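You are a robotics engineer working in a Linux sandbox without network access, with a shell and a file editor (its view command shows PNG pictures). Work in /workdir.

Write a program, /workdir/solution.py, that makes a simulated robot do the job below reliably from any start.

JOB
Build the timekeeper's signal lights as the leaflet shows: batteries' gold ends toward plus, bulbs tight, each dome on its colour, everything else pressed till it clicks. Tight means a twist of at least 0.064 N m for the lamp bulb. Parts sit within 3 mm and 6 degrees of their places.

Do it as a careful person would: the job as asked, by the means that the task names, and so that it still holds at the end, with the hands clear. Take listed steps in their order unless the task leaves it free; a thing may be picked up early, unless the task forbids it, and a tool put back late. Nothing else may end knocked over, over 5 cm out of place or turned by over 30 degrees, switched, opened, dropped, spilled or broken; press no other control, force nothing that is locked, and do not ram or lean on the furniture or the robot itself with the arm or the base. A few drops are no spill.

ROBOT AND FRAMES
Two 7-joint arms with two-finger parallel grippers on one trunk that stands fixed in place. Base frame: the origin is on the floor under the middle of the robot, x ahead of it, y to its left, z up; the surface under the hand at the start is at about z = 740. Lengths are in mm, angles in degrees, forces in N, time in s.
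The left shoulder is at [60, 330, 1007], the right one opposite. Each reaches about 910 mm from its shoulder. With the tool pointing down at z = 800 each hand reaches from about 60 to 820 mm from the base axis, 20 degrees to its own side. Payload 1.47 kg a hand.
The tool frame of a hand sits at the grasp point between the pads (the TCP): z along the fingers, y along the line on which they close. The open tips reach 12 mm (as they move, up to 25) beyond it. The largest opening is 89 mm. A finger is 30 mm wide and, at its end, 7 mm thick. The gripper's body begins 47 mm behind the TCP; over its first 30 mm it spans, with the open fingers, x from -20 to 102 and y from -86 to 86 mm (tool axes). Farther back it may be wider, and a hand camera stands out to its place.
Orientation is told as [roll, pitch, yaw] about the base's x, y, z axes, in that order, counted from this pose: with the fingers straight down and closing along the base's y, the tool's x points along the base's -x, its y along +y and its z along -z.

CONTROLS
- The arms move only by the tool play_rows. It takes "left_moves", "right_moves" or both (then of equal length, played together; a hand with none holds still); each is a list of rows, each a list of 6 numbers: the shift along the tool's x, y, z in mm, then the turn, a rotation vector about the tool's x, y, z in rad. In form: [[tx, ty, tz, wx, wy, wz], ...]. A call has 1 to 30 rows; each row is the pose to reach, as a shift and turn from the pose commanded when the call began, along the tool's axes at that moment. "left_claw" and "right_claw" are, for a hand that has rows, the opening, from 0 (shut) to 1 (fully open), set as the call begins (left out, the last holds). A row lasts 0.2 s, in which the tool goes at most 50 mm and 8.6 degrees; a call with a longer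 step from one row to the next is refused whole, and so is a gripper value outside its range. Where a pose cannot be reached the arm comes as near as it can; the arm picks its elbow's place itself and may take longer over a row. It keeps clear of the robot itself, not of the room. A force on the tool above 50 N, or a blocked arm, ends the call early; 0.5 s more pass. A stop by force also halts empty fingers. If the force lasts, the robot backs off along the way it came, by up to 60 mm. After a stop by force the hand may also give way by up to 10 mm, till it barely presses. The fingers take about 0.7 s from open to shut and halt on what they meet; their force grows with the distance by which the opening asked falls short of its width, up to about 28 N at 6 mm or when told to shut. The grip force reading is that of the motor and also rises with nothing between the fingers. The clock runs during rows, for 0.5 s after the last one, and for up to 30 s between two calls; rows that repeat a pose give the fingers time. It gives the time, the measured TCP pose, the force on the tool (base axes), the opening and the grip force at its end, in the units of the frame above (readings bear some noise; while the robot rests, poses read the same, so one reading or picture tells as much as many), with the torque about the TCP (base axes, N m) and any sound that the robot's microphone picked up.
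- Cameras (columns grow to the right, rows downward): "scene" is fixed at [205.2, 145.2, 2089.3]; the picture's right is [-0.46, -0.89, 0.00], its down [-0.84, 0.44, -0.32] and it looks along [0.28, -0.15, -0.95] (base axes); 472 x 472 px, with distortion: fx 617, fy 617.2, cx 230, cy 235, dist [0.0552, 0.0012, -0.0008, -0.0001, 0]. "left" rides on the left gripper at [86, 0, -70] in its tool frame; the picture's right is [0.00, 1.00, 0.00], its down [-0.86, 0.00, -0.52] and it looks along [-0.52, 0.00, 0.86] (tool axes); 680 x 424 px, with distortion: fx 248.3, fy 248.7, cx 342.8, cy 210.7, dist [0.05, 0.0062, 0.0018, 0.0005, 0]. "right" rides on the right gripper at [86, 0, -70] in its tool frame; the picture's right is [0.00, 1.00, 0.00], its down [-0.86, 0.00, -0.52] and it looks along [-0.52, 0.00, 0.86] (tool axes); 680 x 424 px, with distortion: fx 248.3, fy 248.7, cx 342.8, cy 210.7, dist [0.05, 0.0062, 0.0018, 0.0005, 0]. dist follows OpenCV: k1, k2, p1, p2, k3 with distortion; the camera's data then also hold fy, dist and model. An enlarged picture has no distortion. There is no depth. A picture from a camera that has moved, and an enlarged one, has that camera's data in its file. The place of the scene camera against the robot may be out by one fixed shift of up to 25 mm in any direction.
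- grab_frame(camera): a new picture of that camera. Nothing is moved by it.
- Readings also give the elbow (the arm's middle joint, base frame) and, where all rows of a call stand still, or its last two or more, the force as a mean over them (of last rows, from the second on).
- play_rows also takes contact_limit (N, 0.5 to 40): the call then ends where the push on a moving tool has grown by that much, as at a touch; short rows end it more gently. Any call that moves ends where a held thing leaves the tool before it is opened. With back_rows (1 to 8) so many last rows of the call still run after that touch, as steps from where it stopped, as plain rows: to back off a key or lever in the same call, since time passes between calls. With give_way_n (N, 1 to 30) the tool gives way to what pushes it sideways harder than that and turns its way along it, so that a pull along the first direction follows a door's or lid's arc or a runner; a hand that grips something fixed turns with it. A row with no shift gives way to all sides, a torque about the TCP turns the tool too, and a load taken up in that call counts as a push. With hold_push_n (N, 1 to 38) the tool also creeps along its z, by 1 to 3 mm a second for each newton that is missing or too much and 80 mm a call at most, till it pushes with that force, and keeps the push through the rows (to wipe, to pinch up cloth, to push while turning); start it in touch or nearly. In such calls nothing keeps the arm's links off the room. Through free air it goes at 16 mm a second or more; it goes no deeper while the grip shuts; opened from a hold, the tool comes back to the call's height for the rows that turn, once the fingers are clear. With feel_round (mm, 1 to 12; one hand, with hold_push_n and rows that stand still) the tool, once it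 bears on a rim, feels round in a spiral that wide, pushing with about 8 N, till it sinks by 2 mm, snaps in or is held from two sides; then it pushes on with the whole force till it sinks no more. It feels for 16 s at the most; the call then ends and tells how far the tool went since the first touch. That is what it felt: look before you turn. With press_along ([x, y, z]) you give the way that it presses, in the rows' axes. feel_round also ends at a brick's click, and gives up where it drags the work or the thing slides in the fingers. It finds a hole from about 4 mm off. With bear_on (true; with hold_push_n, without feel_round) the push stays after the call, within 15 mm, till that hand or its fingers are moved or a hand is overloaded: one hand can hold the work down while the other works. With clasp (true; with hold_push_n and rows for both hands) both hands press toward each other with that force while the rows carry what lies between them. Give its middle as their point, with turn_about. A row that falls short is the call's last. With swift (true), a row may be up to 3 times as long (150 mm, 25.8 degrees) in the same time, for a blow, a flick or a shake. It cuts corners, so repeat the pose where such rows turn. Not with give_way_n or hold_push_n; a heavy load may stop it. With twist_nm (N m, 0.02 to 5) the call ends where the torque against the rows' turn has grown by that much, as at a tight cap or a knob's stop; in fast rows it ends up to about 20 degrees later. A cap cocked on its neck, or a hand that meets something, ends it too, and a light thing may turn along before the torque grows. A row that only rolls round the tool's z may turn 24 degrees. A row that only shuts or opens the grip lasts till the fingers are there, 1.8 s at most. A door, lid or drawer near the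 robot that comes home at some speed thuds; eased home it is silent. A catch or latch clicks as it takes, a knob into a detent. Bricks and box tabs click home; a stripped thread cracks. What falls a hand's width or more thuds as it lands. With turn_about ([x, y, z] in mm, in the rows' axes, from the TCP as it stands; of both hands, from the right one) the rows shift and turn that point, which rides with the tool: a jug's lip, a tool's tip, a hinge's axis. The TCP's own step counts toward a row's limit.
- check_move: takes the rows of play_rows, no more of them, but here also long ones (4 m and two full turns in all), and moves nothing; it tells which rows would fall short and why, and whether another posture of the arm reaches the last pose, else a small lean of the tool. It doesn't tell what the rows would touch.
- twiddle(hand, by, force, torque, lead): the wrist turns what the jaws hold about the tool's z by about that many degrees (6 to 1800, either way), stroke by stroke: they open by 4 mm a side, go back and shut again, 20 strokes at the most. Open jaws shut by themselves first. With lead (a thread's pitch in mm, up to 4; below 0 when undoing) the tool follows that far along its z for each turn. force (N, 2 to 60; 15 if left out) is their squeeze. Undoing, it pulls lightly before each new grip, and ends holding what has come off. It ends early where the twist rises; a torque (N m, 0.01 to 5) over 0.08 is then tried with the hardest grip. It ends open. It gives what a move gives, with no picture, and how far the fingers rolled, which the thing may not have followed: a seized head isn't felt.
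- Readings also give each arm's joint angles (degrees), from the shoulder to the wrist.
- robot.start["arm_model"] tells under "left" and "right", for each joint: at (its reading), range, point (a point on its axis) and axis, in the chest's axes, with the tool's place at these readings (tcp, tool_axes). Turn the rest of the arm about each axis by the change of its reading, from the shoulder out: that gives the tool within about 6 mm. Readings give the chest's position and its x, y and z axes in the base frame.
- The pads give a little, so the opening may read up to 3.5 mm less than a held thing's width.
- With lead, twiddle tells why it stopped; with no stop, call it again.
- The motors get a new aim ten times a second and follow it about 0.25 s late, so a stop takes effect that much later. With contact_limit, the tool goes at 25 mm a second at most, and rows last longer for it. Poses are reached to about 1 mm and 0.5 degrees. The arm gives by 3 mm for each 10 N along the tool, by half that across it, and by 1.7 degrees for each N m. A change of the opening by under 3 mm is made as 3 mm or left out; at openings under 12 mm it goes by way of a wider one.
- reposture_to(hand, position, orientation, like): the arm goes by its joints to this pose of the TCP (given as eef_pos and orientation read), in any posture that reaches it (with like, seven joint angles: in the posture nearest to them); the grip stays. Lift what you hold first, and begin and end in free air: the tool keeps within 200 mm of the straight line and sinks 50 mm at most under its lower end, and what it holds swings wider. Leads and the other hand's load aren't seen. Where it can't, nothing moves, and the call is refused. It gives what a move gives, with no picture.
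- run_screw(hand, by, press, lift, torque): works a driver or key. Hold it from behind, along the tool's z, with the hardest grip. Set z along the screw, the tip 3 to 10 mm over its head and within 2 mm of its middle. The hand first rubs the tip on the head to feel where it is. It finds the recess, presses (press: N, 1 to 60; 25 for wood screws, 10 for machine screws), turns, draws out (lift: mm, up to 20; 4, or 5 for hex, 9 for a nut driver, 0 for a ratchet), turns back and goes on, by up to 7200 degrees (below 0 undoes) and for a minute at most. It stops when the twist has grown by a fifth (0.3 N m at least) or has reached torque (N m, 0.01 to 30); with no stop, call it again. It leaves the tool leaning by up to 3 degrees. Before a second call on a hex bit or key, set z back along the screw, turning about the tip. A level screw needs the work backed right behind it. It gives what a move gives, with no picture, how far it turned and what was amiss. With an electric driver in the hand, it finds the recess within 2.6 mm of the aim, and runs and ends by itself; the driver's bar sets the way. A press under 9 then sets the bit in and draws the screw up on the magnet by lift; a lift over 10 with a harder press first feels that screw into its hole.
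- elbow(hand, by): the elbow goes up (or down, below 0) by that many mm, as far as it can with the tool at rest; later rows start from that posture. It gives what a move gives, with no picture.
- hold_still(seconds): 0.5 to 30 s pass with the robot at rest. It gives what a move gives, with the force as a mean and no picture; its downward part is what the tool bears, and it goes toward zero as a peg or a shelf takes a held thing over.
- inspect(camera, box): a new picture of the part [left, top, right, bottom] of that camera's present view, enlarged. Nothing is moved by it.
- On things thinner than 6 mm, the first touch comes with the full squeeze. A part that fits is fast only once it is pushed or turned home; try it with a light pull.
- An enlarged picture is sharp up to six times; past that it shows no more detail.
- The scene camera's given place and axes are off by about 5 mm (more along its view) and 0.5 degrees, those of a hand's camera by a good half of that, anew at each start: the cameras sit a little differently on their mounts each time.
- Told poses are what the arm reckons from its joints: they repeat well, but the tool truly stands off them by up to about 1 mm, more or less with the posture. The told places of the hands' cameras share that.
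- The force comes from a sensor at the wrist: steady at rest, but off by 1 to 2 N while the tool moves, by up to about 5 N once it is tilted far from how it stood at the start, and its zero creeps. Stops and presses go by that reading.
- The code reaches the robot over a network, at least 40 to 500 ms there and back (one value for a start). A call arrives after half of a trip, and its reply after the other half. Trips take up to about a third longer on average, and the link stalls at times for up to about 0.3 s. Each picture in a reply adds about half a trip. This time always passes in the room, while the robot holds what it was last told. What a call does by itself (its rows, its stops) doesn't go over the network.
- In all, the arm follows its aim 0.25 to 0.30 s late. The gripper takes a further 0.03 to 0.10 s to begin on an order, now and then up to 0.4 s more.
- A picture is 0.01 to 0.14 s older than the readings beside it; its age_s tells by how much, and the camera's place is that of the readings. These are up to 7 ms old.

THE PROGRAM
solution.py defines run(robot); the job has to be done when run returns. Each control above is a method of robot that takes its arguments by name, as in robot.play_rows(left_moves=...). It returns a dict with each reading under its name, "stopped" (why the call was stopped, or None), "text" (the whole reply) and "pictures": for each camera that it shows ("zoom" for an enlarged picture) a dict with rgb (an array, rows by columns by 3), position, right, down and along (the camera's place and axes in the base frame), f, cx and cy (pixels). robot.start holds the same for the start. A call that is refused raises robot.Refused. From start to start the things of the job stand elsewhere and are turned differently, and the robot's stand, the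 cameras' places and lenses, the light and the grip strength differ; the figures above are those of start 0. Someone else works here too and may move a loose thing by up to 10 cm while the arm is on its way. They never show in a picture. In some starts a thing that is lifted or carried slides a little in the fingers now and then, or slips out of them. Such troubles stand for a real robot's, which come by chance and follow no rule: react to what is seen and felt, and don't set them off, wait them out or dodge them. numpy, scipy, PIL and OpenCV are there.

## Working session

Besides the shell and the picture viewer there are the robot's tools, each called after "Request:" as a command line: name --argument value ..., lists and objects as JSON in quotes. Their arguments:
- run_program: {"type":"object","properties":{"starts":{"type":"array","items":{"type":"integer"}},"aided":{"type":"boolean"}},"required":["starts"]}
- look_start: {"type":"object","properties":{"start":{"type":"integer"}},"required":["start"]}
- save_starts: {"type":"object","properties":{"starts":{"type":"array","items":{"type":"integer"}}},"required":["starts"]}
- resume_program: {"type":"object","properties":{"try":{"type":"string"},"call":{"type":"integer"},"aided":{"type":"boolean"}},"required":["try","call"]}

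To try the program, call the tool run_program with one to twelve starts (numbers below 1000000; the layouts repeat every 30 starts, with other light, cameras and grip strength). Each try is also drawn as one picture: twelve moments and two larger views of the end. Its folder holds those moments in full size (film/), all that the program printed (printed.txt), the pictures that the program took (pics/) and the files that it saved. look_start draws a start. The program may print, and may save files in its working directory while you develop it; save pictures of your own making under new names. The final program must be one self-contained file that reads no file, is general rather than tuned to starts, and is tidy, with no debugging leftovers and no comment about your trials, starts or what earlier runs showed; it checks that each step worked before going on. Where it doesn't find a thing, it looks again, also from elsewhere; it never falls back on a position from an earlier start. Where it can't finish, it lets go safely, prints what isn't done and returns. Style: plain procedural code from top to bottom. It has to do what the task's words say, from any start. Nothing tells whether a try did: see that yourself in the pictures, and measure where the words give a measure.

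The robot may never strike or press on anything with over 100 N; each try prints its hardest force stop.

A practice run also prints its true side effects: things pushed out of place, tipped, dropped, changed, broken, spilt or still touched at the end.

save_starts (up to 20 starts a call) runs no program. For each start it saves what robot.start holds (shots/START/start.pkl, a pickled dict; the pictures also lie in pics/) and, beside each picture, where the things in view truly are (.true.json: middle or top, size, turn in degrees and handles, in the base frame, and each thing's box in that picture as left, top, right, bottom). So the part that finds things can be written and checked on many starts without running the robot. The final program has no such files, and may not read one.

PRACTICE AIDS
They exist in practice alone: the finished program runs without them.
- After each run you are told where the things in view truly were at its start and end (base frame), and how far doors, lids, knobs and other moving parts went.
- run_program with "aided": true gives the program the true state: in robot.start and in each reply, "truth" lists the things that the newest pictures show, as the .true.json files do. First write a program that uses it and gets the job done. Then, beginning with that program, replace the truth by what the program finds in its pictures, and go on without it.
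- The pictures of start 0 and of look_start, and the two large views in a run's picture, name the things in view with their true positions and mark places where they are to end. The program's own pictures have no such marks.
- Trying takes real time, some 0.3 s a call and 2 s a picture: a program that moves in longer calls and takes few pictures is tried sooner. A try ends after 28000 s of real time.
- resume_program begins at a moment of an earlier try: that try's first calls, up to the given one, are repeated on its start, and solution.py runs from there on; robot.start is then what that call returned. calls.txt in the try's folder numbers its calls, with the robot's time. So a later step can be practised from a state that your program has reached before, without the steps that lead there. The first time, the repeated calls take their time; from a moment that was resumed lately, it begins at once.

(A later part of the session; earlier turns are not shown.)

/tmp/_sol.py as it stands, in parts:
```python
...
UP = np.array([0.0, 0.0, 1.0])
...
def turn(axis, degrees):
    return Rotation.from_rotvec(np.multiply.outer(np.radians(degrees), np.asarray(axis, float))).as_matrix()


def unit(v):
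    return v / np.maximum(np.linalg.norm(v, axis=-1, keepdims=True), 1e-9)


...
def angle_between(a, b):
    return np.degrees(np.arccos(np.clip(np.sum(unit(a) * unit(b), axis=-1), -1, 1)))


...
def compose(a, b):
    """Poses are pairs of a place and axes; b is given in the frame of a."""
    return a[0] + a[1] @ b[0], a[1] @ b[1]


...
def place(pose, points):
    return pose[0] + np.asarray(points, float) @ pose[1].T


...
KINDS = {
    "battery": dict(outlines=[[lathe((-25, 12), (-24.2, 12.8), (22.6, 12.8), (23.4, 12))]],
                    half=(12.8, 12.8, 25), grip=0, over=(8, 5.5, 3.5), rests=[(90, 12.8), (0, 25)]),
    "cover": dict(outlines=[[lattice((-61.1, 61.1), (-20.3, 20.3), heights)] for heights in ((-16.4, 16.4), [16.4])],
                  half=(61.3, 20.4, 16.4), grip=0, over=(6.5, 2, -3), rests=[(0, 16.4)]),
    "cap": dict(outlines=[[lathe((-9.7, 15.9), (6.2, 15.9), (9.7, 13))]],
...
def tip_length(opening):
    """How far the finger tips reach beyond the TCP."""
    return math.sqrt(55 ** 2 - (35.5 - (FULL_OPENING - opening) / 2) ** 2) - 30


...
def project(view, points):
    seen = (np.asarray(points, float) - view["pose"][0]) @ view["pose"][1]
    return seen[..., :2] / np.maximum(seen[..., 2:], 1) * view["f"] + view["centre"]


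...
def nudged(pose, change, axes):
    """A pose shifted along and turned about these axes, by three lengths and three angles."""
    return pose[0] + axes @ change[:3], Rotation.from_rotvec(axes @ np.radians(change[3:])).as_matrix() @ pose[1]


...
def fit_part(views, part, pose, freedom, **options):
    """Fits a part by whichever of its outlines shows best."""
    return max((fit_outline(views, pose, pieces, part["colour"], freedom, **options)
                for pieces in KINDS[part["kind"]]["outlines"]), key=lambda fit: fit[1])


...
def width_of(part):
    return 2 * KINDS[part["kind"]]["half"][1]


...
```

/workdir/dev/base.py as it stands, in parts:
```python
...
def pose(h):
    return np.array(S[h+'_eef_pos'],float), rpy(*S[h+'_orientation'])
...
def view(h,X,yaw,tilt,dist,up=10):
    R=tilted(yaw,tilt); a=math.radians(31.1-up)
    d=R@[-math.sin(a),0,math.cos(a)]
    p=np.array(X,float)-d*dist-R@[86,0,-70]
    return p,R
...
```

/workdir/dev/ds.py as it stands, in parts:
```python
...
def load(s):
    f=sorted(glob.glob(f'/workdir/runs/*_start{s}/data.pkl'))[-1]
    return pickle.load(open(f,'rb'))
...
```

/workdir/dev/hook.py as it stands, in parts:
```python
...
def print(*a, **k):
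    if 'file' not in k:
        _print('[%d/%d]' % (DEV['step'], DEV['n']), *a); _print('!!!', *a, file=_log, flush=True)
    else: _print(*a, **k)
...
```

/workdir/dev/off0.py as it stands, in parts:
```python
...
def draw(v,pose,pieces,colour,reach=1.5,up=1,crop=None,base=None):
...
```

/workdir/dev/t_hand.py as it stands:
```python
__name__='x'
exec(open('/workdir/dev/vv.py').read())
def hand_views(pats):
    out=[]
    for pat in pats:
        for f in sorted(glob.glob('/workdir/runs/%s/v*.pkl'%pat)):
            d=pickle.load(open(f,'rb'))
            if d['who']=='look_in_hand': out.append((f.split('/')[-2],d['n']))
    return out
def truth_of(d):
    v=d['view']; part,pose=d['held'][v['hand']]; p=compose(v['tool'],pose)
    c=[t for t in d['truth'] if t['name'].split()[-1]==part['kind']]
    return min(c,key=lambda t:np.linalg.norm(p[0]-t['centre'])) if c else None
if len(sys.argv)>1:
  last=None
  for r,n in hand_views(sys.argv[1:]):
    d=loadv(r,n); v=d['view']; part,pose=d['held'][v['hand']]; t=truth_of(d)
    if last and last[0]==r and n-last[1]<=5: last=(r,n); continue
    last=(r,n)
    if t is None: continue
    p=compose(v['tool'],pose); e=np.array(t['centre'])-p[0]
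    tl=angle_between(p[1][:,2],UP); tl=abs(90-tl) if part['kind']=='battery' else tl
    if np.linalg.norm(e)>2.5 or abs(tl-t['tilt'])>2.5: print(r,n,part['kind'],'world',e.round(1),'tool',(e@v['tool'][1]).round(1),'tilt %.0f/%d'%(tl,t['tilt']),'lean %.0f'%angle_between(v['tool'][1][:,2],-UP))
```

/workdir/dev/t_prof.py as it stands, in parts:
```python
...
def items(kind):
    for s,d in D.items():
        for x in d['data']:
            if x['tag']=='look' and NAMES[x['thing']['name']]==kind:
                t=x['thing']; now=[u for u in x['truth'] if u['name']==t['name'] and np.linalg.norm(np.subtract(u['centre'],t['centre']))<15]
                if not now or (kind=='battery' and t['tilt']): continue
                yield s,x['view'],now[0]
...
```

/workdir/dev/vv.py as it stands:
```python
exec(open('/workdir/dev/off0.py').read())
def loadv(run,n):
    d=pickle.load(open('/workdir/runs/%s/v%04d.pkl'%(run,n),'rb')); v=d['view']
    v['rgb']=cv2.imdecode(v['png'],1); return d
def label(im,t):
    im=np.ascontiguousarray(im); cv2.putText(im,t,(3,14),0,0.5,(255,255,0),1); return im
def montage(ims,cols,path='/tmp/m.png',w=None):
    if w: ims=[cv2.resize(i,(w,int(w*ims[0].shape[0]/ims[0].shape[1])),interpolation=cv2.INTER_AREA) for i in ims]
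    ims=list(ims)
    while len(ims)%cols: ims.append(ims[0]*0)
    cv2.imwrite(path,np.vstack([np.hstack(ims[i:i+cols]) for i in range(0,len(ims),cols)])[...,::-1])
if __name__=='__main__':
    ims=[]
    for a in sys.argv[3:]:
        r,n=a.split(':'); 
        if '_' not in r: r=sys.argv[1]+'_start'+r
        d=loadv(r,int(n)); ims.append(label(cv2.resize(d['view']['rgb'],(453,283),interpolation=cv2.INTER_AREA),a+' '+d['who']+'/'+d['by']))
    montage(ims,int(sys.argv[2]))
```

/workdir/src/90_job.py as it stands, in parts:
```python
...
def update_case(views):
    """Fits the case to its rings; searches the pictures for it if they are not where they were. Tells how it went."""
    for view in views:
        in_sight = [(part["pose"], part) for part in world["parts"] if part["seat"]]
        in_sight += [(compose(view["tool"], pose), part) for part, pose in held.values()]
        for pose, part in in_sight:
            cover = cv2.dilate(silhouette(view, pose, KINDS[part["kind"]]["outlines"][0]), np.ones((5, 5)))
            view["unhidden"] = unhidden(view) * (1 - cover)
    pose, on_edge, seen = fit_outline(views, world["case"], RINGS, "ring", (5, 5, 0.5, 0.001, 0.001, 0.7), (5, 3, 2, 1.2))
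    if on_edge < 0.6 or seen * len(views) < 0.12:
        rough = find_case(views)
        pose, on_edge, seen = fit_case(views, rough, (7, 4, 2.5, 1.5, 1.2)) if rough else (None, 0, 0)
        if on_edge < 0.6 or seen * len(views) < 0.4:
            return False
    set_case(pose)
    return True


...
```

```bash
cd /workdir; python3 dev/t_hand.py '014_*' '015_*' '016_*' '018_*' 2>&1 | tail -40; for r in runs/018_start*; do echo $r; grep -c look_in_hand $r/log.txt; done; grep "fit look_in_hand" runs/018_start5/log.txt | tail -30
```

```text
016_start3 373 dome world [ 0.9 -1.1 -3.7] tool [ 3.1 -0.1  2.5] tilt 0/3 lean 30
018_start1 79 battery world [-0.7  0.  -1.1] tool [-0.7 -0.   1.2] tilt 0/4 lean 0
018_start2 249 bulb world [ 1.  -0.1 -2.4] tool [ 1.6 -0.1  2.1] tilt 0/0 lean 15
018_start4 113 cover world [-0.4 -0.  -4. ] tool [0.1 0.4 4. ] tilt 0/0 lean 0
018_start4 332 bulb world [0.3 0.1 1.1] tool [ 0.9  0.3 -0.7] tilt 0/3 lean 45
018_start5 101 battery world [-0.3 -0.4 -0.2] tool [0.3 0.4 0.2] tilt 0/13 lean 0
018_start5 299 bulb world [-0.3  0.9  1.2] tool [ 1.3 -0.8 -0.2] tilt 0/4 lean 60
018_start5 413 bulb world [-0.6 -0.4  0.4] tool [ 0.1  0.6 -0.6] tilt 0/3 lean 60
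018_start6 167 cap world [-0.7  1.6 -0.2] tool [-1.7 -0.1  0.2] tilt 0/180 lean 0
018_start6 177 cap world [ 0.4  0.1 -2.6] tool [ 0.6 -0.4  2.5] tilt 0/179 lean 11
018_start6 205 cap world [1.4 0.7 0.2] tool [ 0.8 -1.4 -0.2] tilt 0/180 lean 0
018_start6 215 cap world [ 0.7  0.3 -3.1] tool [ 1.  -0.7  2.9] tilt 0/170 lean 10
018_start6 244 cap world [1.5 0.1 0.9] tool [ 1.5 -0.2 -0.9] tilt 0/180 lean 0
018_start6 253 cap world [ 1.9  2.  -2.9] tool [ 2.3 -2.1  2.6] tilt 0/170 lean 10
018_start6 281 cap world [1.  1.8 0.2] tool [ 1.7 -1.1 -0.2] tilt 0/179 lean 0
018_start6 291 cap world [ 1.   1.5 -3.6] tool [ 2.2 -0.8  3.3] tilt 0/170 lean 10
018_start6 319 cap world [0.7 1.  0.4] tool [ 1.2  0.1 -0.4] tilt 0/180 lean 0
018_start6 328 cap world [ 1.3  4.4 -1.3] tool [ 4.4 -1.3  1.2] tilt 0/179 lean 1
018_start6 356 cap world [0.8 0.6 0.1] tool [ 0.7  0.8 -0.1] tilt 0/180 lean 0
018_start6 365 cap world [ 0.6  4.7 -1.2] tool [4.8 0.4 1.1] tilt 0/179 lean 1
018_start6 393 cap world [ 1.1  1.5 -0. ] tool [-1.7  0.9  0. ] tilt 0/180 lean 0
018_start6 402 cap world [-1.1  0.2 -3. ] tool [1.4 0.7 2.8] tilt 0/180 lean 10
018_start6 432 cap world [-0.7  1.2  1.4] tool [ 1.4 -0.1 -1.4] tilt 0/180 lean 0
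018_start6 441 cap world [-2.7  2.4 -1.2] tool [ 3.4 -1.2  1.1] tilt 0/179 lean 1
018_start8 49 battery world [-2.3  0.9 -0.4] tool [-2.3 -0.9  0.4] tilt 0/0 lean 0
018_start8 297 bulb world [-0.5  0.6 -2.7] tool [0.3 0.6 2.7] tilt 0/4 lean 15
runs/018_start0
93
runs/018_start1
119
runs/018_start2
93
runs/018_start4
64
runs/018_start5
82
runs/018_start6
128
runs/018_start7
106
runs/018_start8
112
    fit look_in_hand bulb d[-3.6 -0.3 -1.9] rot 2.6 edge 0.69 seen 1.00 est-true [-2.3 -3.1 -3.4] tilt 4
    fit look_in_hand bulb d[ 8.8 -0.3 -6. ] rot 0.4 edge 0.47 seen 1.00 est-true [-0.5 -1.2  9.4] tilt 4
    fit look_in_hand bulb d[-0.2  1.3 -0.1] rot 0.2 edge 0.57 seen 1.00 est-true [-0.4 -0.2 -1.1] tilt 1
    fit look_in_hand bulb d[-4.6  0.9  7.1] rot 2.3 edge 0.51 seen 1.00 est-true [ 3.7 -0.8 -8.5] tilt 1
    fit look_in_hand bulb d[-8.1  1.   3.8] rot 4.4 edge 0.57 seen 1.00 est-true [-0.8  0.2 -9.8] tilt 1
    fit look_in_hand bulb d[-2.2  1.   8.9] rot 4.6 edge 0.57 seen 1.00 est-true [ 6.3 -1.4 -7.3] tilt 1
    fit look_in_hand bulb d[0.1 0.  0.3] rot 0.0 edge 0.52 seen 1.00 est-true [-0.2 -0.4 -1. ] tilt 1
    fit look_in_hand bulb d[-0.7  0.   2.6] rot 3.2 edge 0.59 seen 1.00 est-true [ 1.3 -0.8 -2.8] tilt 1
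    fit look_in_hand bulb d[-2.9 -0.   2.3] rot 13.0 edge 0.61 seen 1.00 est-true [ 0.  -0.4 -4.5] tilt 1
    fit look_in_hand bulb d[3.3 0.1 2.5] rot 3.0 edge 0.63 seen 1.00 est-true [ 3.2 -1.3  0.7] tilt 1
    fit look_in_hand bulb d[-0.8  1.3 -0.3] rot 0.2 edge 0.64 seen 1.00 est-true [-0.3 -0.7 -0.9] tilt 3
    fit look_in_hand bulb d[-2.1  1.2 -0.3] rot 5.7 edge 0.66 seen 1.00 est-true [-0.9 -0.5 -2.1] tilt 3
    fit look_in_hand bulb d[-3.7  1.1 -2.2] rot 0.8 edge 0.63 seen 1.00 est-true [-3.2  0.2 -2.5] tilt 3
    fit look_in_hand bulb d[-1.3  1.   7.5] rot 1.8 edge 0.49 seen 1.00 est-true [ 6.1 -1.9 -5.2] tilt 3
    fit look_in_hand bulb d[ 0.1 -0.2  0.6] rot 0.1 edge 0.56 seen 1.00 est-true [-0.9 -0.9 -0.3] tilt 3
    fit look_in_hand bulb d[-0.7 -0.2  3.2] rot 3.9 edge 0.61 seen 1.00 est-true [ 0.9 -1.3 -2.3] tilt 3
    fit look_in_hand bulb d[-2.6 -0.2 -0.1] rot 5.0 edge 0.60 seen 1.00 est-true [-2.8 -0.5 -2.4] tilt 3
    fit look_in_hand bulb d[ 3.1 -0.2  3.1] rot 3.0 edge 0.62 seen 1.00 est-true [ 2.6 -1.8  1. ] tilt 3
    fit look_in_hand bulb d[0.9 0.5 0.5] rot 0.9 edge 0.77 seen 1.00 est-true [ 1.  -0.3  0.3] tilt 76
    fit look_in_hand bulb d[0.6 0.5 0.7] rot 1.8 edge 0.80 seen 1.00 est-true [ 1.2 -0.5  0. ] tilt 76
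    fit look_in_hand bulb d[0.5 0.5 0.8] rot 18.0 edge 0.80 seen 1.00 est-true [ 1.2 -0.5 -0.1] tilt 76
    fit look_in_hand bulb d[0.7 0.5 0.6] rot 21.6 edge 0.80 seen 1.00 est-true [ 1.1 -0.4  0.1] tilt 76
    fit look_in_hand bulb d[-0.1  0.8  0. ] rot 0.4 edge 0.62 seen 1.00 est-true [0.  0.  0.7] tilt 1
    fit look_in_hand bulb d[-0.9  0.8  1. ] rot 5.4 edge 0.75 seen 1.00 est-true [-0.9 -0.1 -0.1] tilt 1
    fit look_in_hand bulb d[-0.6  0.9  0.7] rot 24.4 edge 0.74 seen 1.00 est-true [-0.6 -0.1  0.1] tilt 1
    fit look_in_hand bulb d[-1.1  0.8  1.2] rot 13.8 edge 0.75 seen 1.00 est-true [-1.2 -0.1 -0.3] tilt 1
    fit look_in_hand bulb d[ 0.2  0.4 -0.3] rot 0.1 edge 0.68 seen 1.00 est-true [-1.1 -0.3  0.2] tilt 5
    fit look_in_hand bulb d[ 0.5  0.4 -0.6] rot 0.8 edge 0.66 seen 1.00 est-true [-0.7 -0.3  0.4] tilt 5
    fit look_in_hand bulb d[ 0.7  0.4 -0.8] rot 18.5 edge 0.68 seen 1.00 est-true [-0.4 -0.3  0.5] tilt 5
    fit look_in_hand bulb d[ 0.3  0.4 -0.4] rot 19.9 edge 0.67 seen 1.00 est-true [-0.9 -0.3  0.2] tilt 5
```

```bash
cd /workdir; cat > dev/m_hand.py <<'E'
import sys
args=sys.argv[1:]; sys.argv=sys.argv[:1]
exec(open('/workdir/dev/t_hand.py').read())
kind=args[0]; ims=[]; last=None
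for r,n in hand_views(args[1:]):
    d=loadv(r,n); v=d['view']; part,pose=d['held'][v['hand']]
    if last and last[0]==r and n-last[1]<=5: last=(r,n); continue
    last=(r,n)
    if part['kind']!=kind: continue
    p=compose(v['tool'],pose)
    v['unhidden']=np.ones(v['rgb'].shape[:2],np.float32)
    im=draw(v,p,KINDS[kind]['outlines'][0],part['colour'],1.5)
    c=project(v,p[0]).astype(int); h=int(42*v['f']/np.linalg.norm(p[0]-v['pose'][0])*(1.6 if kind=='cover' else 1))
    im=np.pad(im,((h,h),(h,h),(0,0)))[c[1]:c[1]+2*h,c[0]:c[0]+2*h]
    ims.append(label(cv2.resize(im,(230,230),interpolation=cv2.INTER_AREA),'%s:%d l%.0f'%(r[2:].replace('_start','/'),n,angle_between(v['tool'][1][:,2],-UP))))
print(len(ims)); montage(ims[:30],6)
E
python3 dev/m_hand.py bulb '018_*'
```

```text
32
```

View /tmp/m.png

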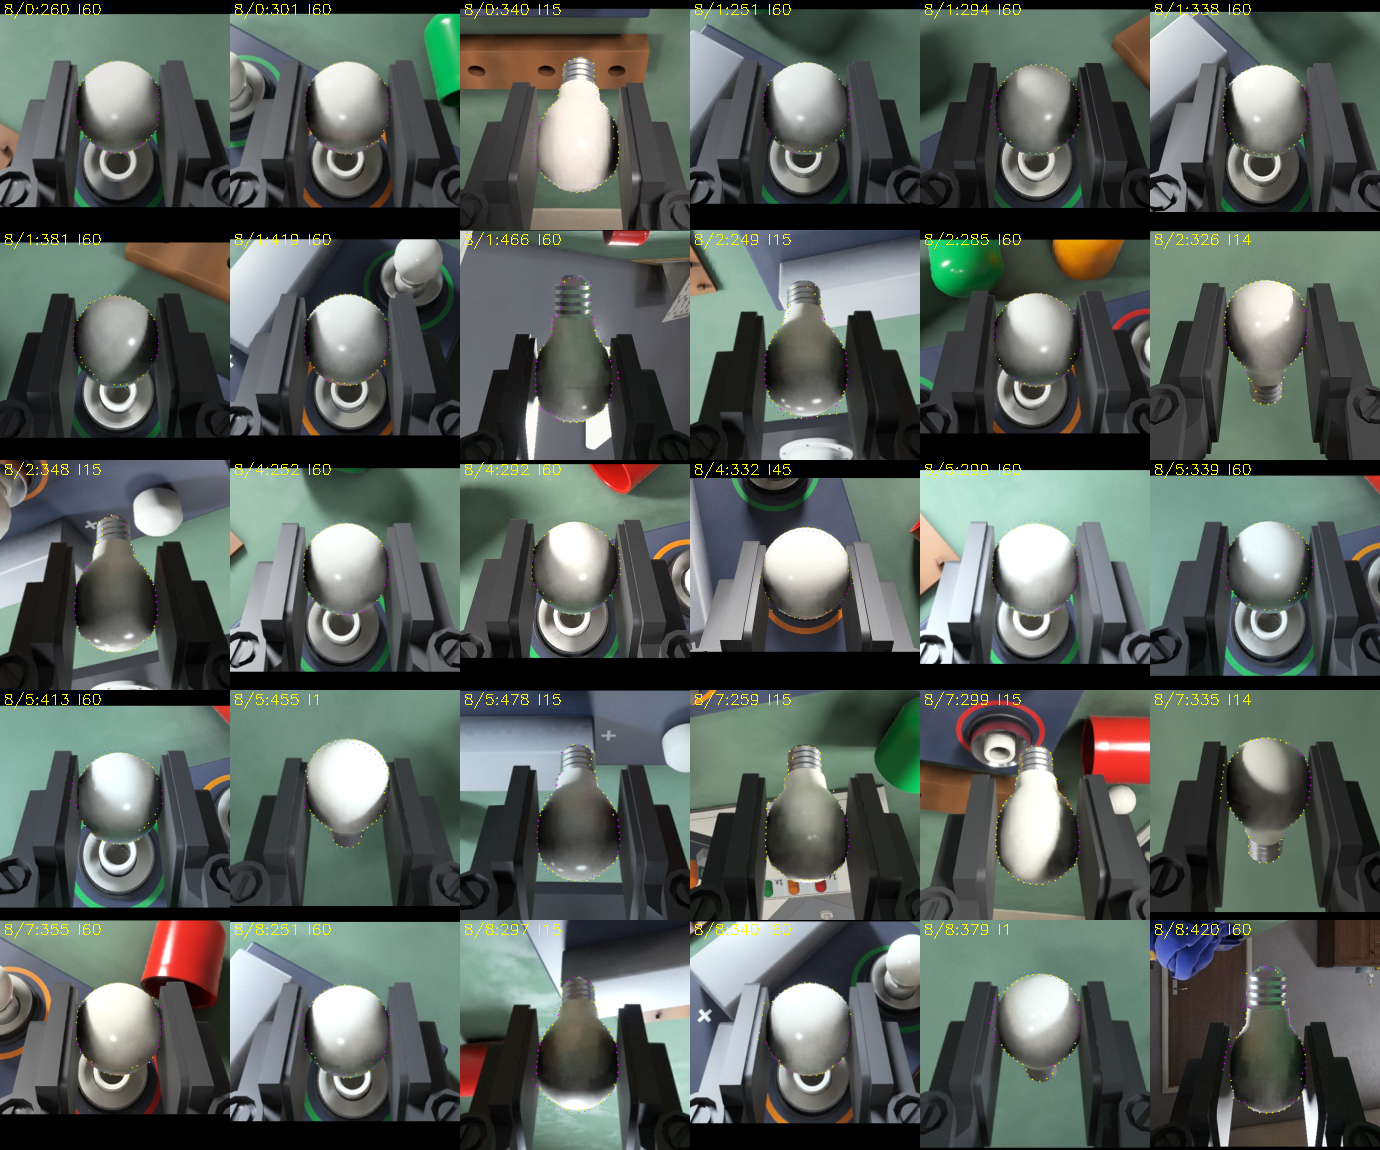

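```bash
cd /workdir; grep -n -A42 "#336 " runs/018_start5/log.txt | cut -c1-230 | head -70
```

```text
403:  #336 582s set_in_seat/travel repo l [586.3  50.9 927.2] F[ 0.3 -0.4 -0.3] op 28.1   J34,11,-3,134,14,-12,23
404-  #337 584s set_in_seat/travel repo l [595.5 131.5 950.3] F[ 0.4 -0.2 -0.7] op 28.1   J34,11,-6,143,21,-34,-9
405-  #338 585s set_in_seat/travel repo l [595.5 131.6 906.4] F[ 0.1 -0.1 -0.5] op 28.1   J32,19,-5,143,16,-41,-4
406-    fit look_in_hand bulb d[-0.2  1.3 -0.1] rot 0.2 edge 0.57 seen 1.00 est-true [-0.4 -0.2 -1.1] tilt 1
407-    fit look_in_hand bulb d[-4.6  0.9  7.1] rot 2.3 edge 0.51 seen 1.00 est-true [ 3.7 -0.8 -8.5] tilt 1
408-    fit look_in_hand bulb d[-8.1  1.   3.8] rot 4.4 edge 0.57 seen 1.00 est-true [-0.8  0.2 -9.8] tilt 1
409-    fit look_in_hand bulb d[-2.2  1.   8.9] rot 4.6 edge 0.57 seen 1.00 est-true [ 6.3 -1.4 -7.3] tilt 1
410-    case ok=True d[-0.5 -1.1] dyaw -0.17 [-1.3 -0.6]
411-  #341 588s set_in_seat/line_up play l [595.4 131.5 861.6] F[ 0.2 -0.1 -0.3] op 28.1   J30,27,-4,141,14,-48,0
412-    fit look_in_hand bulb d[0.1 0.  0.3] rot 0.0 edge 0.52 seen 1.00 est-true [-0.2 -0.4 -1. ] tilt 1
413-    fit look_in_hand bulb d[-0.7  0.   2.6] rot 3.2 edge 0.59 seen 1.00 est-true [ 1.3 -0.8 -2.8] tilt 1
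414-    fit look_in_hand bulb d[-2.9 -0.   2.3] rot 13.0 edge 0.61 seen 1.00 est-true [ 0.  -0.4 -4.5] tilt 1
415-    fit look_in_hand bulb d[3.3 0.1 2.5] rot 3.0 edge 0.63 seen 1.00 est-true [ 3.2 -1.3  0.7] tilt 1
416-    case ok=True d[ 0.4 -0.3] dyaw 0.01 [-0.9 -0.9]
417-  #344 589s line_up/travel repo l [595.4 131.8 899.9] F[ 0.2 -0.1 -0.5] op 28.1   J31,20,-4,142,16,-42,-3
418-  #345 591s line_up/travel repo l [598.5 130.8 909.8] F[ 0.3  0.1 -0.3] op 28.1   J60,12,-36,137,12,-9,1
419-  #346 593s set_in_seat/line_up play l [598.4 130.6 864.8] F[ 0.  -0.1 -0.3] op 28.1   J45,18,-22,137,8,-16,5
420-  #347 597s bring/set_in_seat play l [599.6 130.5 846.9] F[0.6 0.  0. ] op 28.1 {'contact_limit': 5} ['stopped in row 15 (left hand): the force on the tool changed by as much as was asked; the commanded pose now l'] J42,21,-19
421-    height over 14.2
422-  #348 602s bring/set_in_seat play l [593.9 129.3 839.1] F[1.  0.2 1.1] op 28.1 {'hold_push_n': 12, 'feel_round': 4} ['the left tool went since the first touch: [-5.5, -1.3, -7.7]', 'stopped in row 5 (left hand): it sank and b
423-    height over 6.5
424-  #349 604s set_in_seat/let_go play l [593.9 129.2 839.2] F[ 0.1  0.1 -0.4] op 42.3   J42,22,-19,138,7,-22,7
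425-  #350 606s set_in_seat/let_go play l [593.6 128.7 884.4] F[ 0.4 -0.1 -0.5] op 42.3   J51,15,-26,138,12,-14,2
426-  #351 608s screw_tight/set_opening play l [593.7 129.  884.1] F[ 0.4  0.1 -0.2] op 60.3   J50,15,-26,138,12,-15,2
427-  #352 609s screw_tight/travel repo l [593.7 128.6 950.3] F[-0.1 -0.2 -0.4] op 60.3   J88,9,-65,137,10,-3,3
428-  #353 612s screw_tight/travel repo l [611.4 125.6 950.1] F[-0.2 -0.4 -0.5] op 60.3   J20,23,0,88,0,68,5
429-  #354 613s screw_tight/travel repo l [610.9 126.4 882.4] F[ 0.   0.2 -0.5] op 60.3   J20,27,0,94,0,58,5
430-    case ok=True d[-0.3  0.7] dyaw -0.06 [-1.2 -0.2]
431-    fit shows_in_seat bulb d[-1.8  1.4  0.5] rot 0.6 edge 0.17 seen 1.00 est-true [-176.9   -7.8   50.5] tilt 121
432-  #357 615s go_to_view/travel repo l [560.3 156.3 914.6] F[ 0.  -0.2 -0.5] op 60.3   J14,3,3,128,7,29,-17
433-    case ok=True d[-0.1  0.1] dyaw -0.00 [-1.3 -0.2]
434-    fit shows_in_seat bulb d[-3.6  3.9  0.2] rot 0.5 edge 0.45 seen 1.00 est-true [-178.8   -5.2   50.2] tilt 121
435-!!! Setback: the bulb did not show in its seat
436-  #360 616s <module>/recover play l [560.2 156.3 924.8] F[ 0.1 -0.1 -0.5] op 60.3   J14,2,3,127,7,31,-17
437-  #361 619s park/travel repo l [ 229.6  619.8 1030.2] F[ 0.2 -0.3 -0.3] op 60.3   J-60,-28,0,132,0,75,0
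438-  #362 623s survey/travel repo r [ 301.4 -119.5 1069. ] F[-0.2  0.  -0.1] op 42.3   J41,-41,6,138,-8,71,47
439-  #364 625s survey/travel repo r [ 471.  -119.8 1069.1] F[-0.4  0.2  0.1] op 42.3   J29,-14,1,119,-8,61,33
440-  #366 627s survey/travel repo r [ 641.1 -120.4 1069.3] F[-0.1  0.2 -0.2] op 42.3   J23,15,-2,84,-5,64,23
441-  #368 631s park/travel repo r [ 230.7 -620.  1030.1] F[-0.3  0.1 -0.3] op 42.3   J-60,-27,0,132,0,75,0
442-  #369 634s survey/travel repo l [ 300.9  119.7 1068.8] F[ 0.   0.  -0.2] op 60.3   J41,-41,6,138,-8,71,48
443-  #371 636s survey/travel repo l [ 471.5  119.4 1068.9] F[ 0.1 -0.1 -0.4] op 60.3   J28,-14,1,119,-8,61,34
444-  #373 638s survey/travel repo l [ 641.3  119.9 1069. ] F[ 0.2 -0.1 -0.7] op 60.3   J23,15,-2,84,-5,64,23
445-    case ok=True d[0.7 0.6] dyaw 0.18 [-0.5  0.5]
```

```bash
cd /workdir; for s in 0 1 2 4 5 6 7 8; do echo "== $s"; grep -E "^STEP|set_in_seat play|height over" runs/018_start$s/log.txt | grep -E "STEP|contact_limit|feel|height" | sed -E 's/ J[-0-9,]+$//; s/bring\/set_in_seat play//; s/real [0-9]+//' | cut -c1-170 | awk '/STEP/{printf "\n%s %s:", $2,$3; next} /feel_round/{printf " FEEL"; match($0,/F\[[^]]*\]/); printf "%s", substr($0,RSTART,RLENGTH); next} /contact_limit/{match($0,/F\[[^]]*\]/); printf " %s", substr($0,RSTART,RLENGTH); next} /height/{printf " h%s",$3}' | tr -s ' '; done
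```

```text
== 0

0 battery: F[ 1.3 1.6 -0.9] h10.2 FEELF[0.8 0.5 0. ] h1.4
1 battery: F[ 2.5 2.3 -2.7] h8.2 h8.2
2 cover: F[-0.7 -0.1 0.3] h0.5 h0.5
3 cap: F[-1.1 -0.8 0.1] h7.9 FEELF[-0.7 -0.8 1.4] h-1.3
4 reflector: F[-0.2 -0.2 0.2] h-0.6 h-0.6
5 reflector: F[-0.6 0.9 0.4] h0.1 h0.1
6 reflector: F[ 0.2 -0.5 0.6] h-1.1 h-1.1
7 bulb: F[0.5 0. 0.2] h4.5 h4.5
8 bulb: F[ 0.1 -0.2 0.6] h4.5 h4.5
9 bulb: F[ 0. -0.1 -0.7] h10.8 FEELF[12.3 -4.8 3.7] h5.9
10 dome: F[-0.8 -0.7 0.7] h2.0 h2.0
11 dome: F[-0.5 -0.1 0.3] h1.4 h1.4
12 dome: F[-0.4 -0.4 0.5] h1.1 h1.1== 1

0 battery: F[0.6 0. 0.2] h8.3 h8.3
1 battery: F[ 1. -0.3 0.2] h9.2 h9.2
2 cover: F[-0.1 0.6 2.7] h-0.7 h-0.7
3 cap: F[-0.1 0.3 0.8] h8.0 FEELF[0.8 0.3 0.9] h-2.2
4 reflector: F[0.2 0.1 0.7] h0.2 h0.2
5 reflector: F[-0.2 -0.1 0.7] h0.6 h0.6
6 reflector: F[1.3 1.2 0.9] h-1.5 h-1.5
7 bulb: F[ 0.9 -0.4 -0.6] h4.5 h4.5
8 bulb: F[-0.9 -1.7 1.3] h5.6 h5.6
9 bulb: F[-1.6 -2.5 2.7] h11.5 FEELF[-1.4 -3.4 3.6] h6.7
10 dome: F[-0.2 0.6 0.7] h1.9 h1.9
11 dome: F[-0.4 0.1 1.1] h0.9 h0.9
12 dome: F[1. 2.1 1.8] h0.6 h0.6== 2

0 battery: F[-0.2 -0.1 -1.2] h8.2 h8.2
1 battery: F[ 0.5 1.2 -0.8] h9.7 FEELF[0.3 0.3 0.7] h0.3
2 cover: F[-0.4 0.3 0.3] h-0.0 h-0.0
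3 cap: F[-0.3 -0.7 -0.5] h8.0 FEELF[0.6 0.1 0.8] h-2.3
4 reflector: F[-0.2 0. -0.3] h-0.8 h-0.8
5 reflector: F[ 0. 0. -0.2] h0.8 h0.8
6 reflector: F[-0.2 -0.1 -0.7] h-0.0 h-0.0
7 bulb: F[ 0.1 -0.3 0. ] h6.5 h6.5
8 bulb: F[0.4 0.2 0.3] h4.4 h4.4
9 bulb: F[0.1 0.2 0. ] h6.0 h6.0
10 dome: F[0.2 0.1 0.9] h1.5 h1.5
11 dome: F[0.1 0.3 0.6] h2.4 h2.4
12 dome: F[0.7 0.3 0.4] h2.4 h2.4== 4

0 battery: F[ 0.4 -0.5 -0.3] h7.8 h7.8
1 battery: F[ 0.5 0.9 -0.4] h8.7 h8.7
2 cover: F[-0.4 0.2 1. ] h0.1 h0.1
3 cap: F[-0.1 0.2 0.9] h-0.9 h-0.9
4 reflector: F[0.1 0.1 0.5] h-1.0 h-1.0
5 reflector: F[0.3 0.2 0.7] h-0.7 h-0.7
6 reflector: F[0.3 0. 0.3] h17.5 FEELF[0. 0. 1.] h-3.5
7 bulb: F[ 0.4 -0.9 -0.1] h5.6 h5.6
8 bulb: F[ 0.6 -0.3 0.3] h5.5 h5.5
9 bulb:== 5

0 battery: F[ 0.2 -0.3 -0.6] h8.2 h8.2
1 battery: F[ 0.3 0.3 -0.4] h8.8 h8.8
2 cover: F[-0.1 0. -0.3] h0.6 h0.6
3 cap: F[-0.1 0.1 0.4] h-1.1 h-1.1
4 reflector: F[-0.1 0. 0.3] h-1.0 h-1.0
5 reflector: F[-0.5 -0.2 0.6] h-0.4 h-0.4
6 reflector: F[-0.2 -0.1 0.1] h-0.5 h-0.5
7 bulb: F[0.6 0. 0. ] h14.2 FEELF[1. 0.2 1.1] h6.5 F[-0.1 0.2 -0.5] h9.4 FEELF[0.2 0.1 0.2] h4.8
8 bulb: F[ 5.9 -2.7 -1.1] h5.7 h5.7
9 bulb:== 6

0 battery: F[ 0.4 2.5 -1.1] h10.0 FEELF[0.3 1.2 0.1] h0.7
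1 battery: F[-0.2 -0.4 -0.5] h8.6 h8.6
2 cover: F[-0.7 0.1 0.8] h0.1 h0.1
3 cap: F[-0.3 -0.2 0.5] h15.7 FEELF[-1.6 1.2 8.1] h14.5 h14.5 F[ 0.2 -0.1 0.6] h15.4 FEELF[-0.5 -1.1 7.4] h14.8 h14.8 F[ 0.2 -0.8 0.4] h15.7 FEELF[-1.1 1.1 7.8] h15.5 h15.5 F[ 0.2 -0.7 0.6] h15.7 FEELF[3.2 3.5 7.8] h15.0 h15.0 F[ 0.2 -0.7 0.6] h15.1 FEELF[0.3 2.2 9.3] h14.5 h14.5 F[ 0. -1. 0.3] h16.1 FEELF[2.8 4.3 7.3] h15.3 h15.3 F[ 0.1 -0.7 0.8] h15.6 FEELF[ 2.1 -1.4 5.2] h14.8 h14.8 F[ 0. -1.2 0.8] h16.1 FEELF[-2.1 2.1 7. ] h15.0 h15.0 F[-0.4 -0.4 0.3] h12.6 FEELF[0.6 0.2 7.7] h12.4 h12.4 F[-0.4 -0.9 0.9] h11.9 FEELF[0.8 0. 8. ] h11.6 h11.6 F[-0.1 -0.7 0.7] h13.1 FEELF[-0.3 0.4 8.7] h13.2 h13.2 F[-0.8 -0.8 0.6] h12.6 FEELF[ 1.5 -0.1 6.1] h12.6 h12.6 F[-1.1 -0.2 0.8] h15.4 FEELF[-4. -2.6 10.1] h14.5 h14.5 F[-0.7 0.6 0.6] h15.2 FEELF[-2. -3. 8.8] h14.3 h14.3 F[0.5 0.4 0.6] h12.9 FEELF[-2.4 -2.4 9.8] h13.2 h13.2 F[0. 0.3 0.5] h13.4 FEELF[0.5 3.1 6.5] h13.1 h13.1== 7

0 battery: F[ 1.3 1.8 -0.4] h9.9 FEELF[1.1 1.3 0. ] h0.9
1 battery: F[ 0.4 -0.5 -0.8] h8.6 h8.6
2 cover: F[-0.2 0. 0.4] h0.1 h0.1
3 cap: F[ 0.2 -0.1 0.4] h-1.4 h-1.4
4 reflector: F[ 0.3 -0.3 0. ] h-0.8 h-0.8
5 reflector: F[-0.3 0.1 0. ] h-1.2 h-1.2
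6 reflector: F[-0.4 -0.1 0. ] h0.1 h0.1
7 bulb: F[ 0. -0.2 0.3] h5.8 h5.8
8 bulb: F[0.1 0.2 0.3] h5.6 h5.6
9 bulb: F[-0.2 0. 0.4] h4.8 h4.8
10 dome: F[-1.4 0.5 2. ] h1.2 h1.2
11 dome: F[ 1.5 -2. -0.9] h1.0 h1.0
12 dome: F[ 2. -1.6 -1.2] h1.3 h1.3== 8

0 battery: F[ 1.2 0. -0.4] h8.9 h8.9
1 battery: F[ 0.6 -0.5 -0.5] h8.5 h8.5
2 cover: F[-0.5 0. 1.3] h-0.6 h-0.6
3 cap: F[-0.5 -0.2 0.6] h9.1 FEELF[-0.4 -0.3 0.7] h-0.5
4 reflector: F[0.1 1. 1.5] h-1.0 h-1.0
5 reflector: F[-0.2 0.1 0.7] h17.0 FEELF[-0.9 0.4 1.1] h-4.0
6 reflector: F[-1.5 0.9 0.4] h0.9 h0.9
7 bulb: F[-0.7 -0.8 -0.3] h9.4 FEELF[-1. -0.8 0.6] h6.0
8 bulb: F[-1.8 -1.9 0.2] h8.1 h8.1
9 bulb: F[-1.4 -1.4 0.9] h4.5 h4.5
10 dome: F[-1.1 -1.6 -0.3] h-0.2 h-0.2
11 dome: F[-1.2 0.4 0.2] h1.9 h1.9
12 dome: F[-0.8 0.1 0.8] h2.0 h2.0
```

```bash
cd /workdir; cat > dev/b_hand.py <<'E'
import sys
args=sys.argv[1:]; sys.argv=sys.argv[:1]
exec(open('/workdir/dev/t_hand.py').read())
import os
from multiprocessing import Pool
def dataset():
    if os.path.exists('/tmp/hand_ds.pkl'): return pickle.load(open('/tmp/hand_ds.pkl','rb'))
    out=[];last=None
    for r,n in hand_views(['014_*','015_*','016_*','018_*']):
        first=not(last and last[0]==r and n-last[1]<=5); last=(r,n)
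        if not first: continue
        d=loadv(r,n); v=d['view']; part,pose=d['held'][v['hand']]; t=truth_of(d)
        if t is None or t['tilt']>150: continue
        out.append((r,n,part['kind']))
    pickle.dump(out,open('/tmp/hand_ds.pkl','wb')); return out
def old(view,part,pose):
    tool=view['tool']
    view["unhidden"] = cv2.erode(np.ones(view["rgb"].shape[:2], np.float32), np.ones((7, 7)), borderValue=0)
    fits = [fit_part([view], part, compose(tool, pose), (1.5, 1, 1.5, 0.7, 1.5, 0.7), reaches=(3, 2, 1.2, 1.2), axes=tool[1])]
    if fits[0][1] < 0.8:
        for pitch in (0, -20, 20):
            start = nudged(compose(tool, pose), np.array([0, 0, 0, 0, pitch, 0]), tool[1])
            slid, on_edge, seen = fit_part([view], part, start, (8, 1, 8, 1.5, 15, 1.5), reaches=(9, 6, 4, 2.5, 1.5, 1.2), axes=tool[1])
            fits.append((slid, on_edge - 0.1, seen))
    return max(fits, key=lambda fit: fit[1])[:2]
def new(view,part,pose): return fit_in_hand(view,part,pose)
def errs(part,est,ref):
    kind=part['kind']; lo=np.array([0,0,-KINDS[kind]['half'][2]*(kind!='battery')])
    e=place(est,lo)-place(ref,lo)
    return np.linalg.norm(e[:2]),e[2],angle_between(est[1][:,2],ref[1][:,2])
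def one(job):
    r,n,kind=job; d=loadv(r,n); v=d['view']; part,pose=d['held'][v['hand']]; t=truth_of(d); tool=v['tool']
    rng=np.random.default_rng(n); out=[]
    p=compose(tool,pose); tl=angle_between(p[1][:,2],UP); tl=abs(90-tl) if kind=='battery' else tl
    real=np.linalg.norm(np.array(t['centre'])-p[0])>3.5 or abs(tl-t['tilt'])>6
    ref=p
    f=globals()[args[0]]
    def fresh(): return {k:x for k,x in v.items() if k!='unhidden'}
    est,sc=f(fresh(),part,pose); out.append(('real' if real else 'none',)+errs(part,est,ref)+(sc,))
    if real: return job,out
    g=tool[1].T@-UP; g=unit((g+[0,0,1]*np.array(rng.random()))*[1,0,1])
    for mode in ('shift','pitch'):
        sh=g*rng.uniform(3,7)*(mode=='shift'); a=rng.choice([-1,1])*rng.uniform(8,15)*(mode=='pitch')
        c=np.array([0,0,tip_length(width_of(part))-8]); Rr=turn([0,1,0],a)
        bad=(c+Rr@(pose[0]-c)-sh,Rr@pose[1])
        est,sc=f(fresh(),part,bad); out.append((mode,)+errs(part,est,ref)+(sc,))
    return job,out
if __name__=='x':
    ds=[j for j in dataset() if len(args)<2 or j[2] in args[1:]]
    import multiprocessing as mp
    sys.modules['x']=sys.modules['__main__']
    with mp.get_context('fork').Pool(2) as P: res=P.map(one,ds)
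    pickle.dump(res,open('/tmp/hand_res.pkl','wb'))
    for kind in KINDS:
        for mode in ('none','shift','pitch'):
            a=np.array([o[1:] for j,out in res if j[2]==kind for o in out if o[0]==mode])
            if len(a): print('%-9s %-5s n%3d lat med %.1f >2.5:%2d >4:%2d | dz>3:%2d | tilt>4:%2d >7:%2d | score min %.2f p10 %.2f med %.2f'%(kind,mode,len(a),np.median(a[:,0]),(a[:,0]>2.5).sum(),(a[:,0]>4).sum(),(abs(a[:,1])>3).sum(),(a[:,2]>4).sum(),(a[:,2]>7).sum(),a[:,3].min(),np.percentile(a[:,3],10),np.median(a[:,3])))
    for j,out in res:
        if out[0][0]=='real' or out[0][1]>3 or out[0][3]>5: print(j,out[0][0],np.array(out[0][1:]))
E
export OMP_NUM_THREADS=1 OPENBLAS_NUM_THREADS=1; time python3 dev/b_hand.py old
```

```text
battery   none  n 19 lat med 0.9 >2.5: 1 >4: 0 | dz>3: 0 | tilt>4: 0 >7: 0 | score min 0.71 p10 0.75 med 0.79
battery   shift n 19 lat med 1.4 >2.5: 3 >4: 0 | dz>3: 0 | tilt>4: 0 >7: 0 | score min 0.68 p10 0.71 med 0.76
battery   pitch n 19 lat med 1.2 >2.5: 5 >4: 0 | dz>3: 0 | tilt>4: 2 >7: 1 | score min 0.65 p10 0.66 med 0.71
cover     none  n  9 lat med 1.2 >2.5: 0 >4: 0 | dz>3: 0 | tilt>4: 0 >7: 0 | score min 0.74 p10 0.76 med 0.81
cover     shift n  9 lat med 1.3 >2.5: 0 >4: 0 | dz>3: 0 | tilt>4: 0 >7: 0 | score min 0.64 p10 0.66 med 0.71
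cover     pitch n  9 lat med 1.3 >2.5: 0 >4: 0 | dz>3: 0 | tilt>4: 0 >7: 0 | score min 0.65 p10 0.66 med 0.71
cap       none  n  9 lat med 1.0 >2.5: 0 >4: 0 | dz>3: 0 | tilt>4: 0 >7: 0 | score min 0.38 p10 0.48 med 0.71
cap       shift n  9 lat med 1.2 >2.5: 1 >4: 0 | dz>3: 0 | tilt>4: 3 >7: 1 | score min 0.32 p10 0.36 med 0.63
cap       pitch n  9 lat med 1.3 >2.5: 1 >4: 1 | dz>3: 0 | tilt>4: 5 >7: 3 | score min 0.36 p10 0.43 med 0.66
reflector none  n 27 lat med 1.0 >2.5: 3 >4: 1 | dz>3: 1 | tilt>4: 0 >7: 0 | score min 0.51 p10 0.58 med 0.66
reflector shift n 27 lat med 1.4 >2.5: 5 >4: 3 | dz>3: 4 | tilt>4: 4 >7: 2 | score min 0.38 p10 0.45 med 0.58
reflector pitch n 27 lat med 1.6 >2.5: 7 >4: 3 | dz>3: 3 | tilt>4: 3 >7: 2 | score min 0.39 p10 0.47 med 0.58
bulb      none  n 38 lat med 0.8 >2.5: 0 >4: 0 | dz>3: 0 | tilt>4: 2 >7: 0 | score min 0.20 p10 0.51 med 0.62
bulb      shift n 38 lat med 5.0 >2.5:23 >4:19 | dz>3:10 | tilt>4:25 >7:19 | score min 0.15 p10 0.41 med 0.56
bulb      pitch n 38 lat med 6.2 >2.5:30 >4:29 | dz>3: 2 | tilt>4:35 >7:30 | score min 0.20 p10 0.46 med 0.60
dome      none  n 25 lat med 1.0 >2.5: 0 >4: 0 | dz>3: 0 | tilt>4: 0 >7: 0 | score min 0.47 p10 0.57 med 0.65
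dome      shift n 25 lat med 1.1 >2.5: 4 >4: 1 | dz>3: 1 | tilt>4: 2 >7: 1 | score min 0.37 p10 0.47 med 0.56
dome      pitch n 25 lat med 1.1 >2.5: 4 >4: 2 | dz>3: 0 | tilt>4: 4 >7: 2 | score min 0.38 p10 0.47 med 0.57
('016_start3', 373, 'dome') real [ 4.43 -4.58  5.46  0.55]
('018_start4', 113, 'cover') real [ 0.62 -5.27  0.81  0.66]
('018_start4', 224, 'reflector') none [ 3.41 -3.14  1.54  0.63]
('018_start5', 101, 'battery') real [1.16 0.07 0.59 0.79]
('018_start5', 478, 'bulb') none [ 1.59 -0.73  6.29  0.65]
('018_start8', 200, 'reflector') none [ 4.93 -2.68  2.34  0.73]
real	0m11.755s
user	0m19.503s
sys	0m1.601s
```

```bash
cd /workdir; grep -n -B6 -A22 "#100 " runs/018_start5/log.txt | cut -c1-200; python3 dev/m_hand.py battery '018_*'
```

```text
98-    fit take battery d[-0.  -0.1  0.6] rot 0.0 edge 0.97 seen 1.00 est-true [-0.6 -0.1  0.8] tilt 12
99-  #95 171s bring/take play l [720.2 167.6 810. ] F[ 0.1 -0.2 -0.5] op 40.0   J13,52,0,64,0,62,-22
100-  #96 174s bring/take play l [720.3 167.5 769.5] F[ 0.1 -0.3 -0.1] op 40.0 {'contact_limit': 6}  J13,55,0,65,0,58,-22
101-  #97 176s bring/take play l [720.3 167.5 769.9] F[ 0.3 -0.3  0.2] op 26.1   J13,55,0,65,0,58,-22
102-  #98 177s bring/take play l [720.6 167.3 819.6] F[ 0.   0.1 -1.2] op 26.1   J13,51,0,64,-1,64,-22
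103-  #99 179s set_in_seat/travel repo l [706.7 171.2 859.7] F[ 0.  -0.1 -1.2] op 26.1   J13,45,0,68,-1,66,-22
104:  #100 181s set_in_seat/travel repo l [535.3  65.8 885.9] F[ 0.3 -0.2 -1.1] op 26.1   J28,18,0,106,0,54,-58
105-    fit look_in_hand battery d[ 0.4  1.1 -0.1] rot 0.6 edge 0.79 seen 1.00 est-true [-0.7 -0.1  0.2] tilt 13
106-    fit look_in_hand battery d[-0.1  1.1  0.7] rot 2.3 edge 0.76 seen 1.00 est-true [-0.8  0.4 -0.6] tilt 13
107-    fit look_in_hand battery d[-0.2  1.1  1. ] rot 17.1 edge 0.79 seen 1.00 est-true [-0.8  0.6 -0.8] tilt 13
108-    fit look_in_hand battery d[0.2 1.1 0.3] rot 21.5 edge 0.76 seen 1.00 est-true [-0.7  0.1 -0.2] tilt 13
109-    case ok=True d[-0.  -0.6] dyaw -0.23 [-0.9  0. ]
110-  #103 185s set_in_seat/line_up play l [536.8  65.7 842.1] F[-0.1  0.1 -1.2] op 25.5   J28,22,1,109,0,48,-59
111-    fit look_in_hand battery d[-0.3  0.1  0.1] rot 0.3 edge 0.68 seen 1.00 est-true [-0.3 -0.   0.4] tilt 12
112-    fit look_in_hand battery d[-1.3  0.2  1.4] rot 2.8 edge 0.70 seen 1.00 est-true [-0.5  0.9 -1. ] tilt 12
113-    fit look_in_hand battery d[-1.5  0.2  1.8] rot 16.3 edge 0.70 seen 1.00 est-true [-0.5  1.1 -1.4] tilt 12
114-    fit look_in_hand battery d[-0.8  0.1  0.7] rot 21.3 edge 0.68 seen 1.00 est-true [-0.4  0.4 -0.2] tilt 12
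115-    case ok=True d[0.  0.2] dyaw -0.04 [-0.9  0.2]
116-  #106 186s set_in_seat/line_up play l [536.4  66.  841.6] F[-0.2  0.1 -1. ] op 25.5   J27,22,1,109,0,47,-59
117-  #107 191s bring/set_in_seat play l [536.   66.4 818.5] F[ 0.3  0.3 -0.4] op 25.5 {'contact_limit': 5} ['stopped in row 18 (left hand): the force on the tool changed by as much as was asked; the 
118-    height over 8.8
119-    height over 8.8
120-  #108 192s set_in_seat/let_go play l [536.   66.4 818.5] F[ 0.1  0.1 -0.3] op 39.7   J27,24,1,110,0,44,-59
121-  #109 194s set_in_seat/let_go play l [536.2  66.  864.3] F[ 0.1  0.1 -0.6] op 39.7   J27,20,1,108,0,50,-59
122-  #110 196s press_home/set_opening play l [536.1  66.  864.1] F[ 0.2 -0.2 -0.5] op 70.5   J27,20,1,108,0,50,-59
123-  #111 197s press_home/travel repo l [535.3  64.4 880.5] F[ 0.1 -0.4 -0.8] op 70.5   J27,19,1,107,0,53,-60
124-  #112 198s press_home/travel play l [535.4  64.7 880.1] F[ 0.1 -0.1 -0.3] op 70.5   J27,19,1,107,0,53,-60
125-    case ok=True d[-0.1 -0.1] dyaw 0.01 [-1.1  0. ]
126-    fit shows_in_seat battery d[0.3 1.4 4.4] rot 1.3 edge 0.67 seen 1.00 est-true [-0.7  1.7 -1.6] tilt 13
16
```

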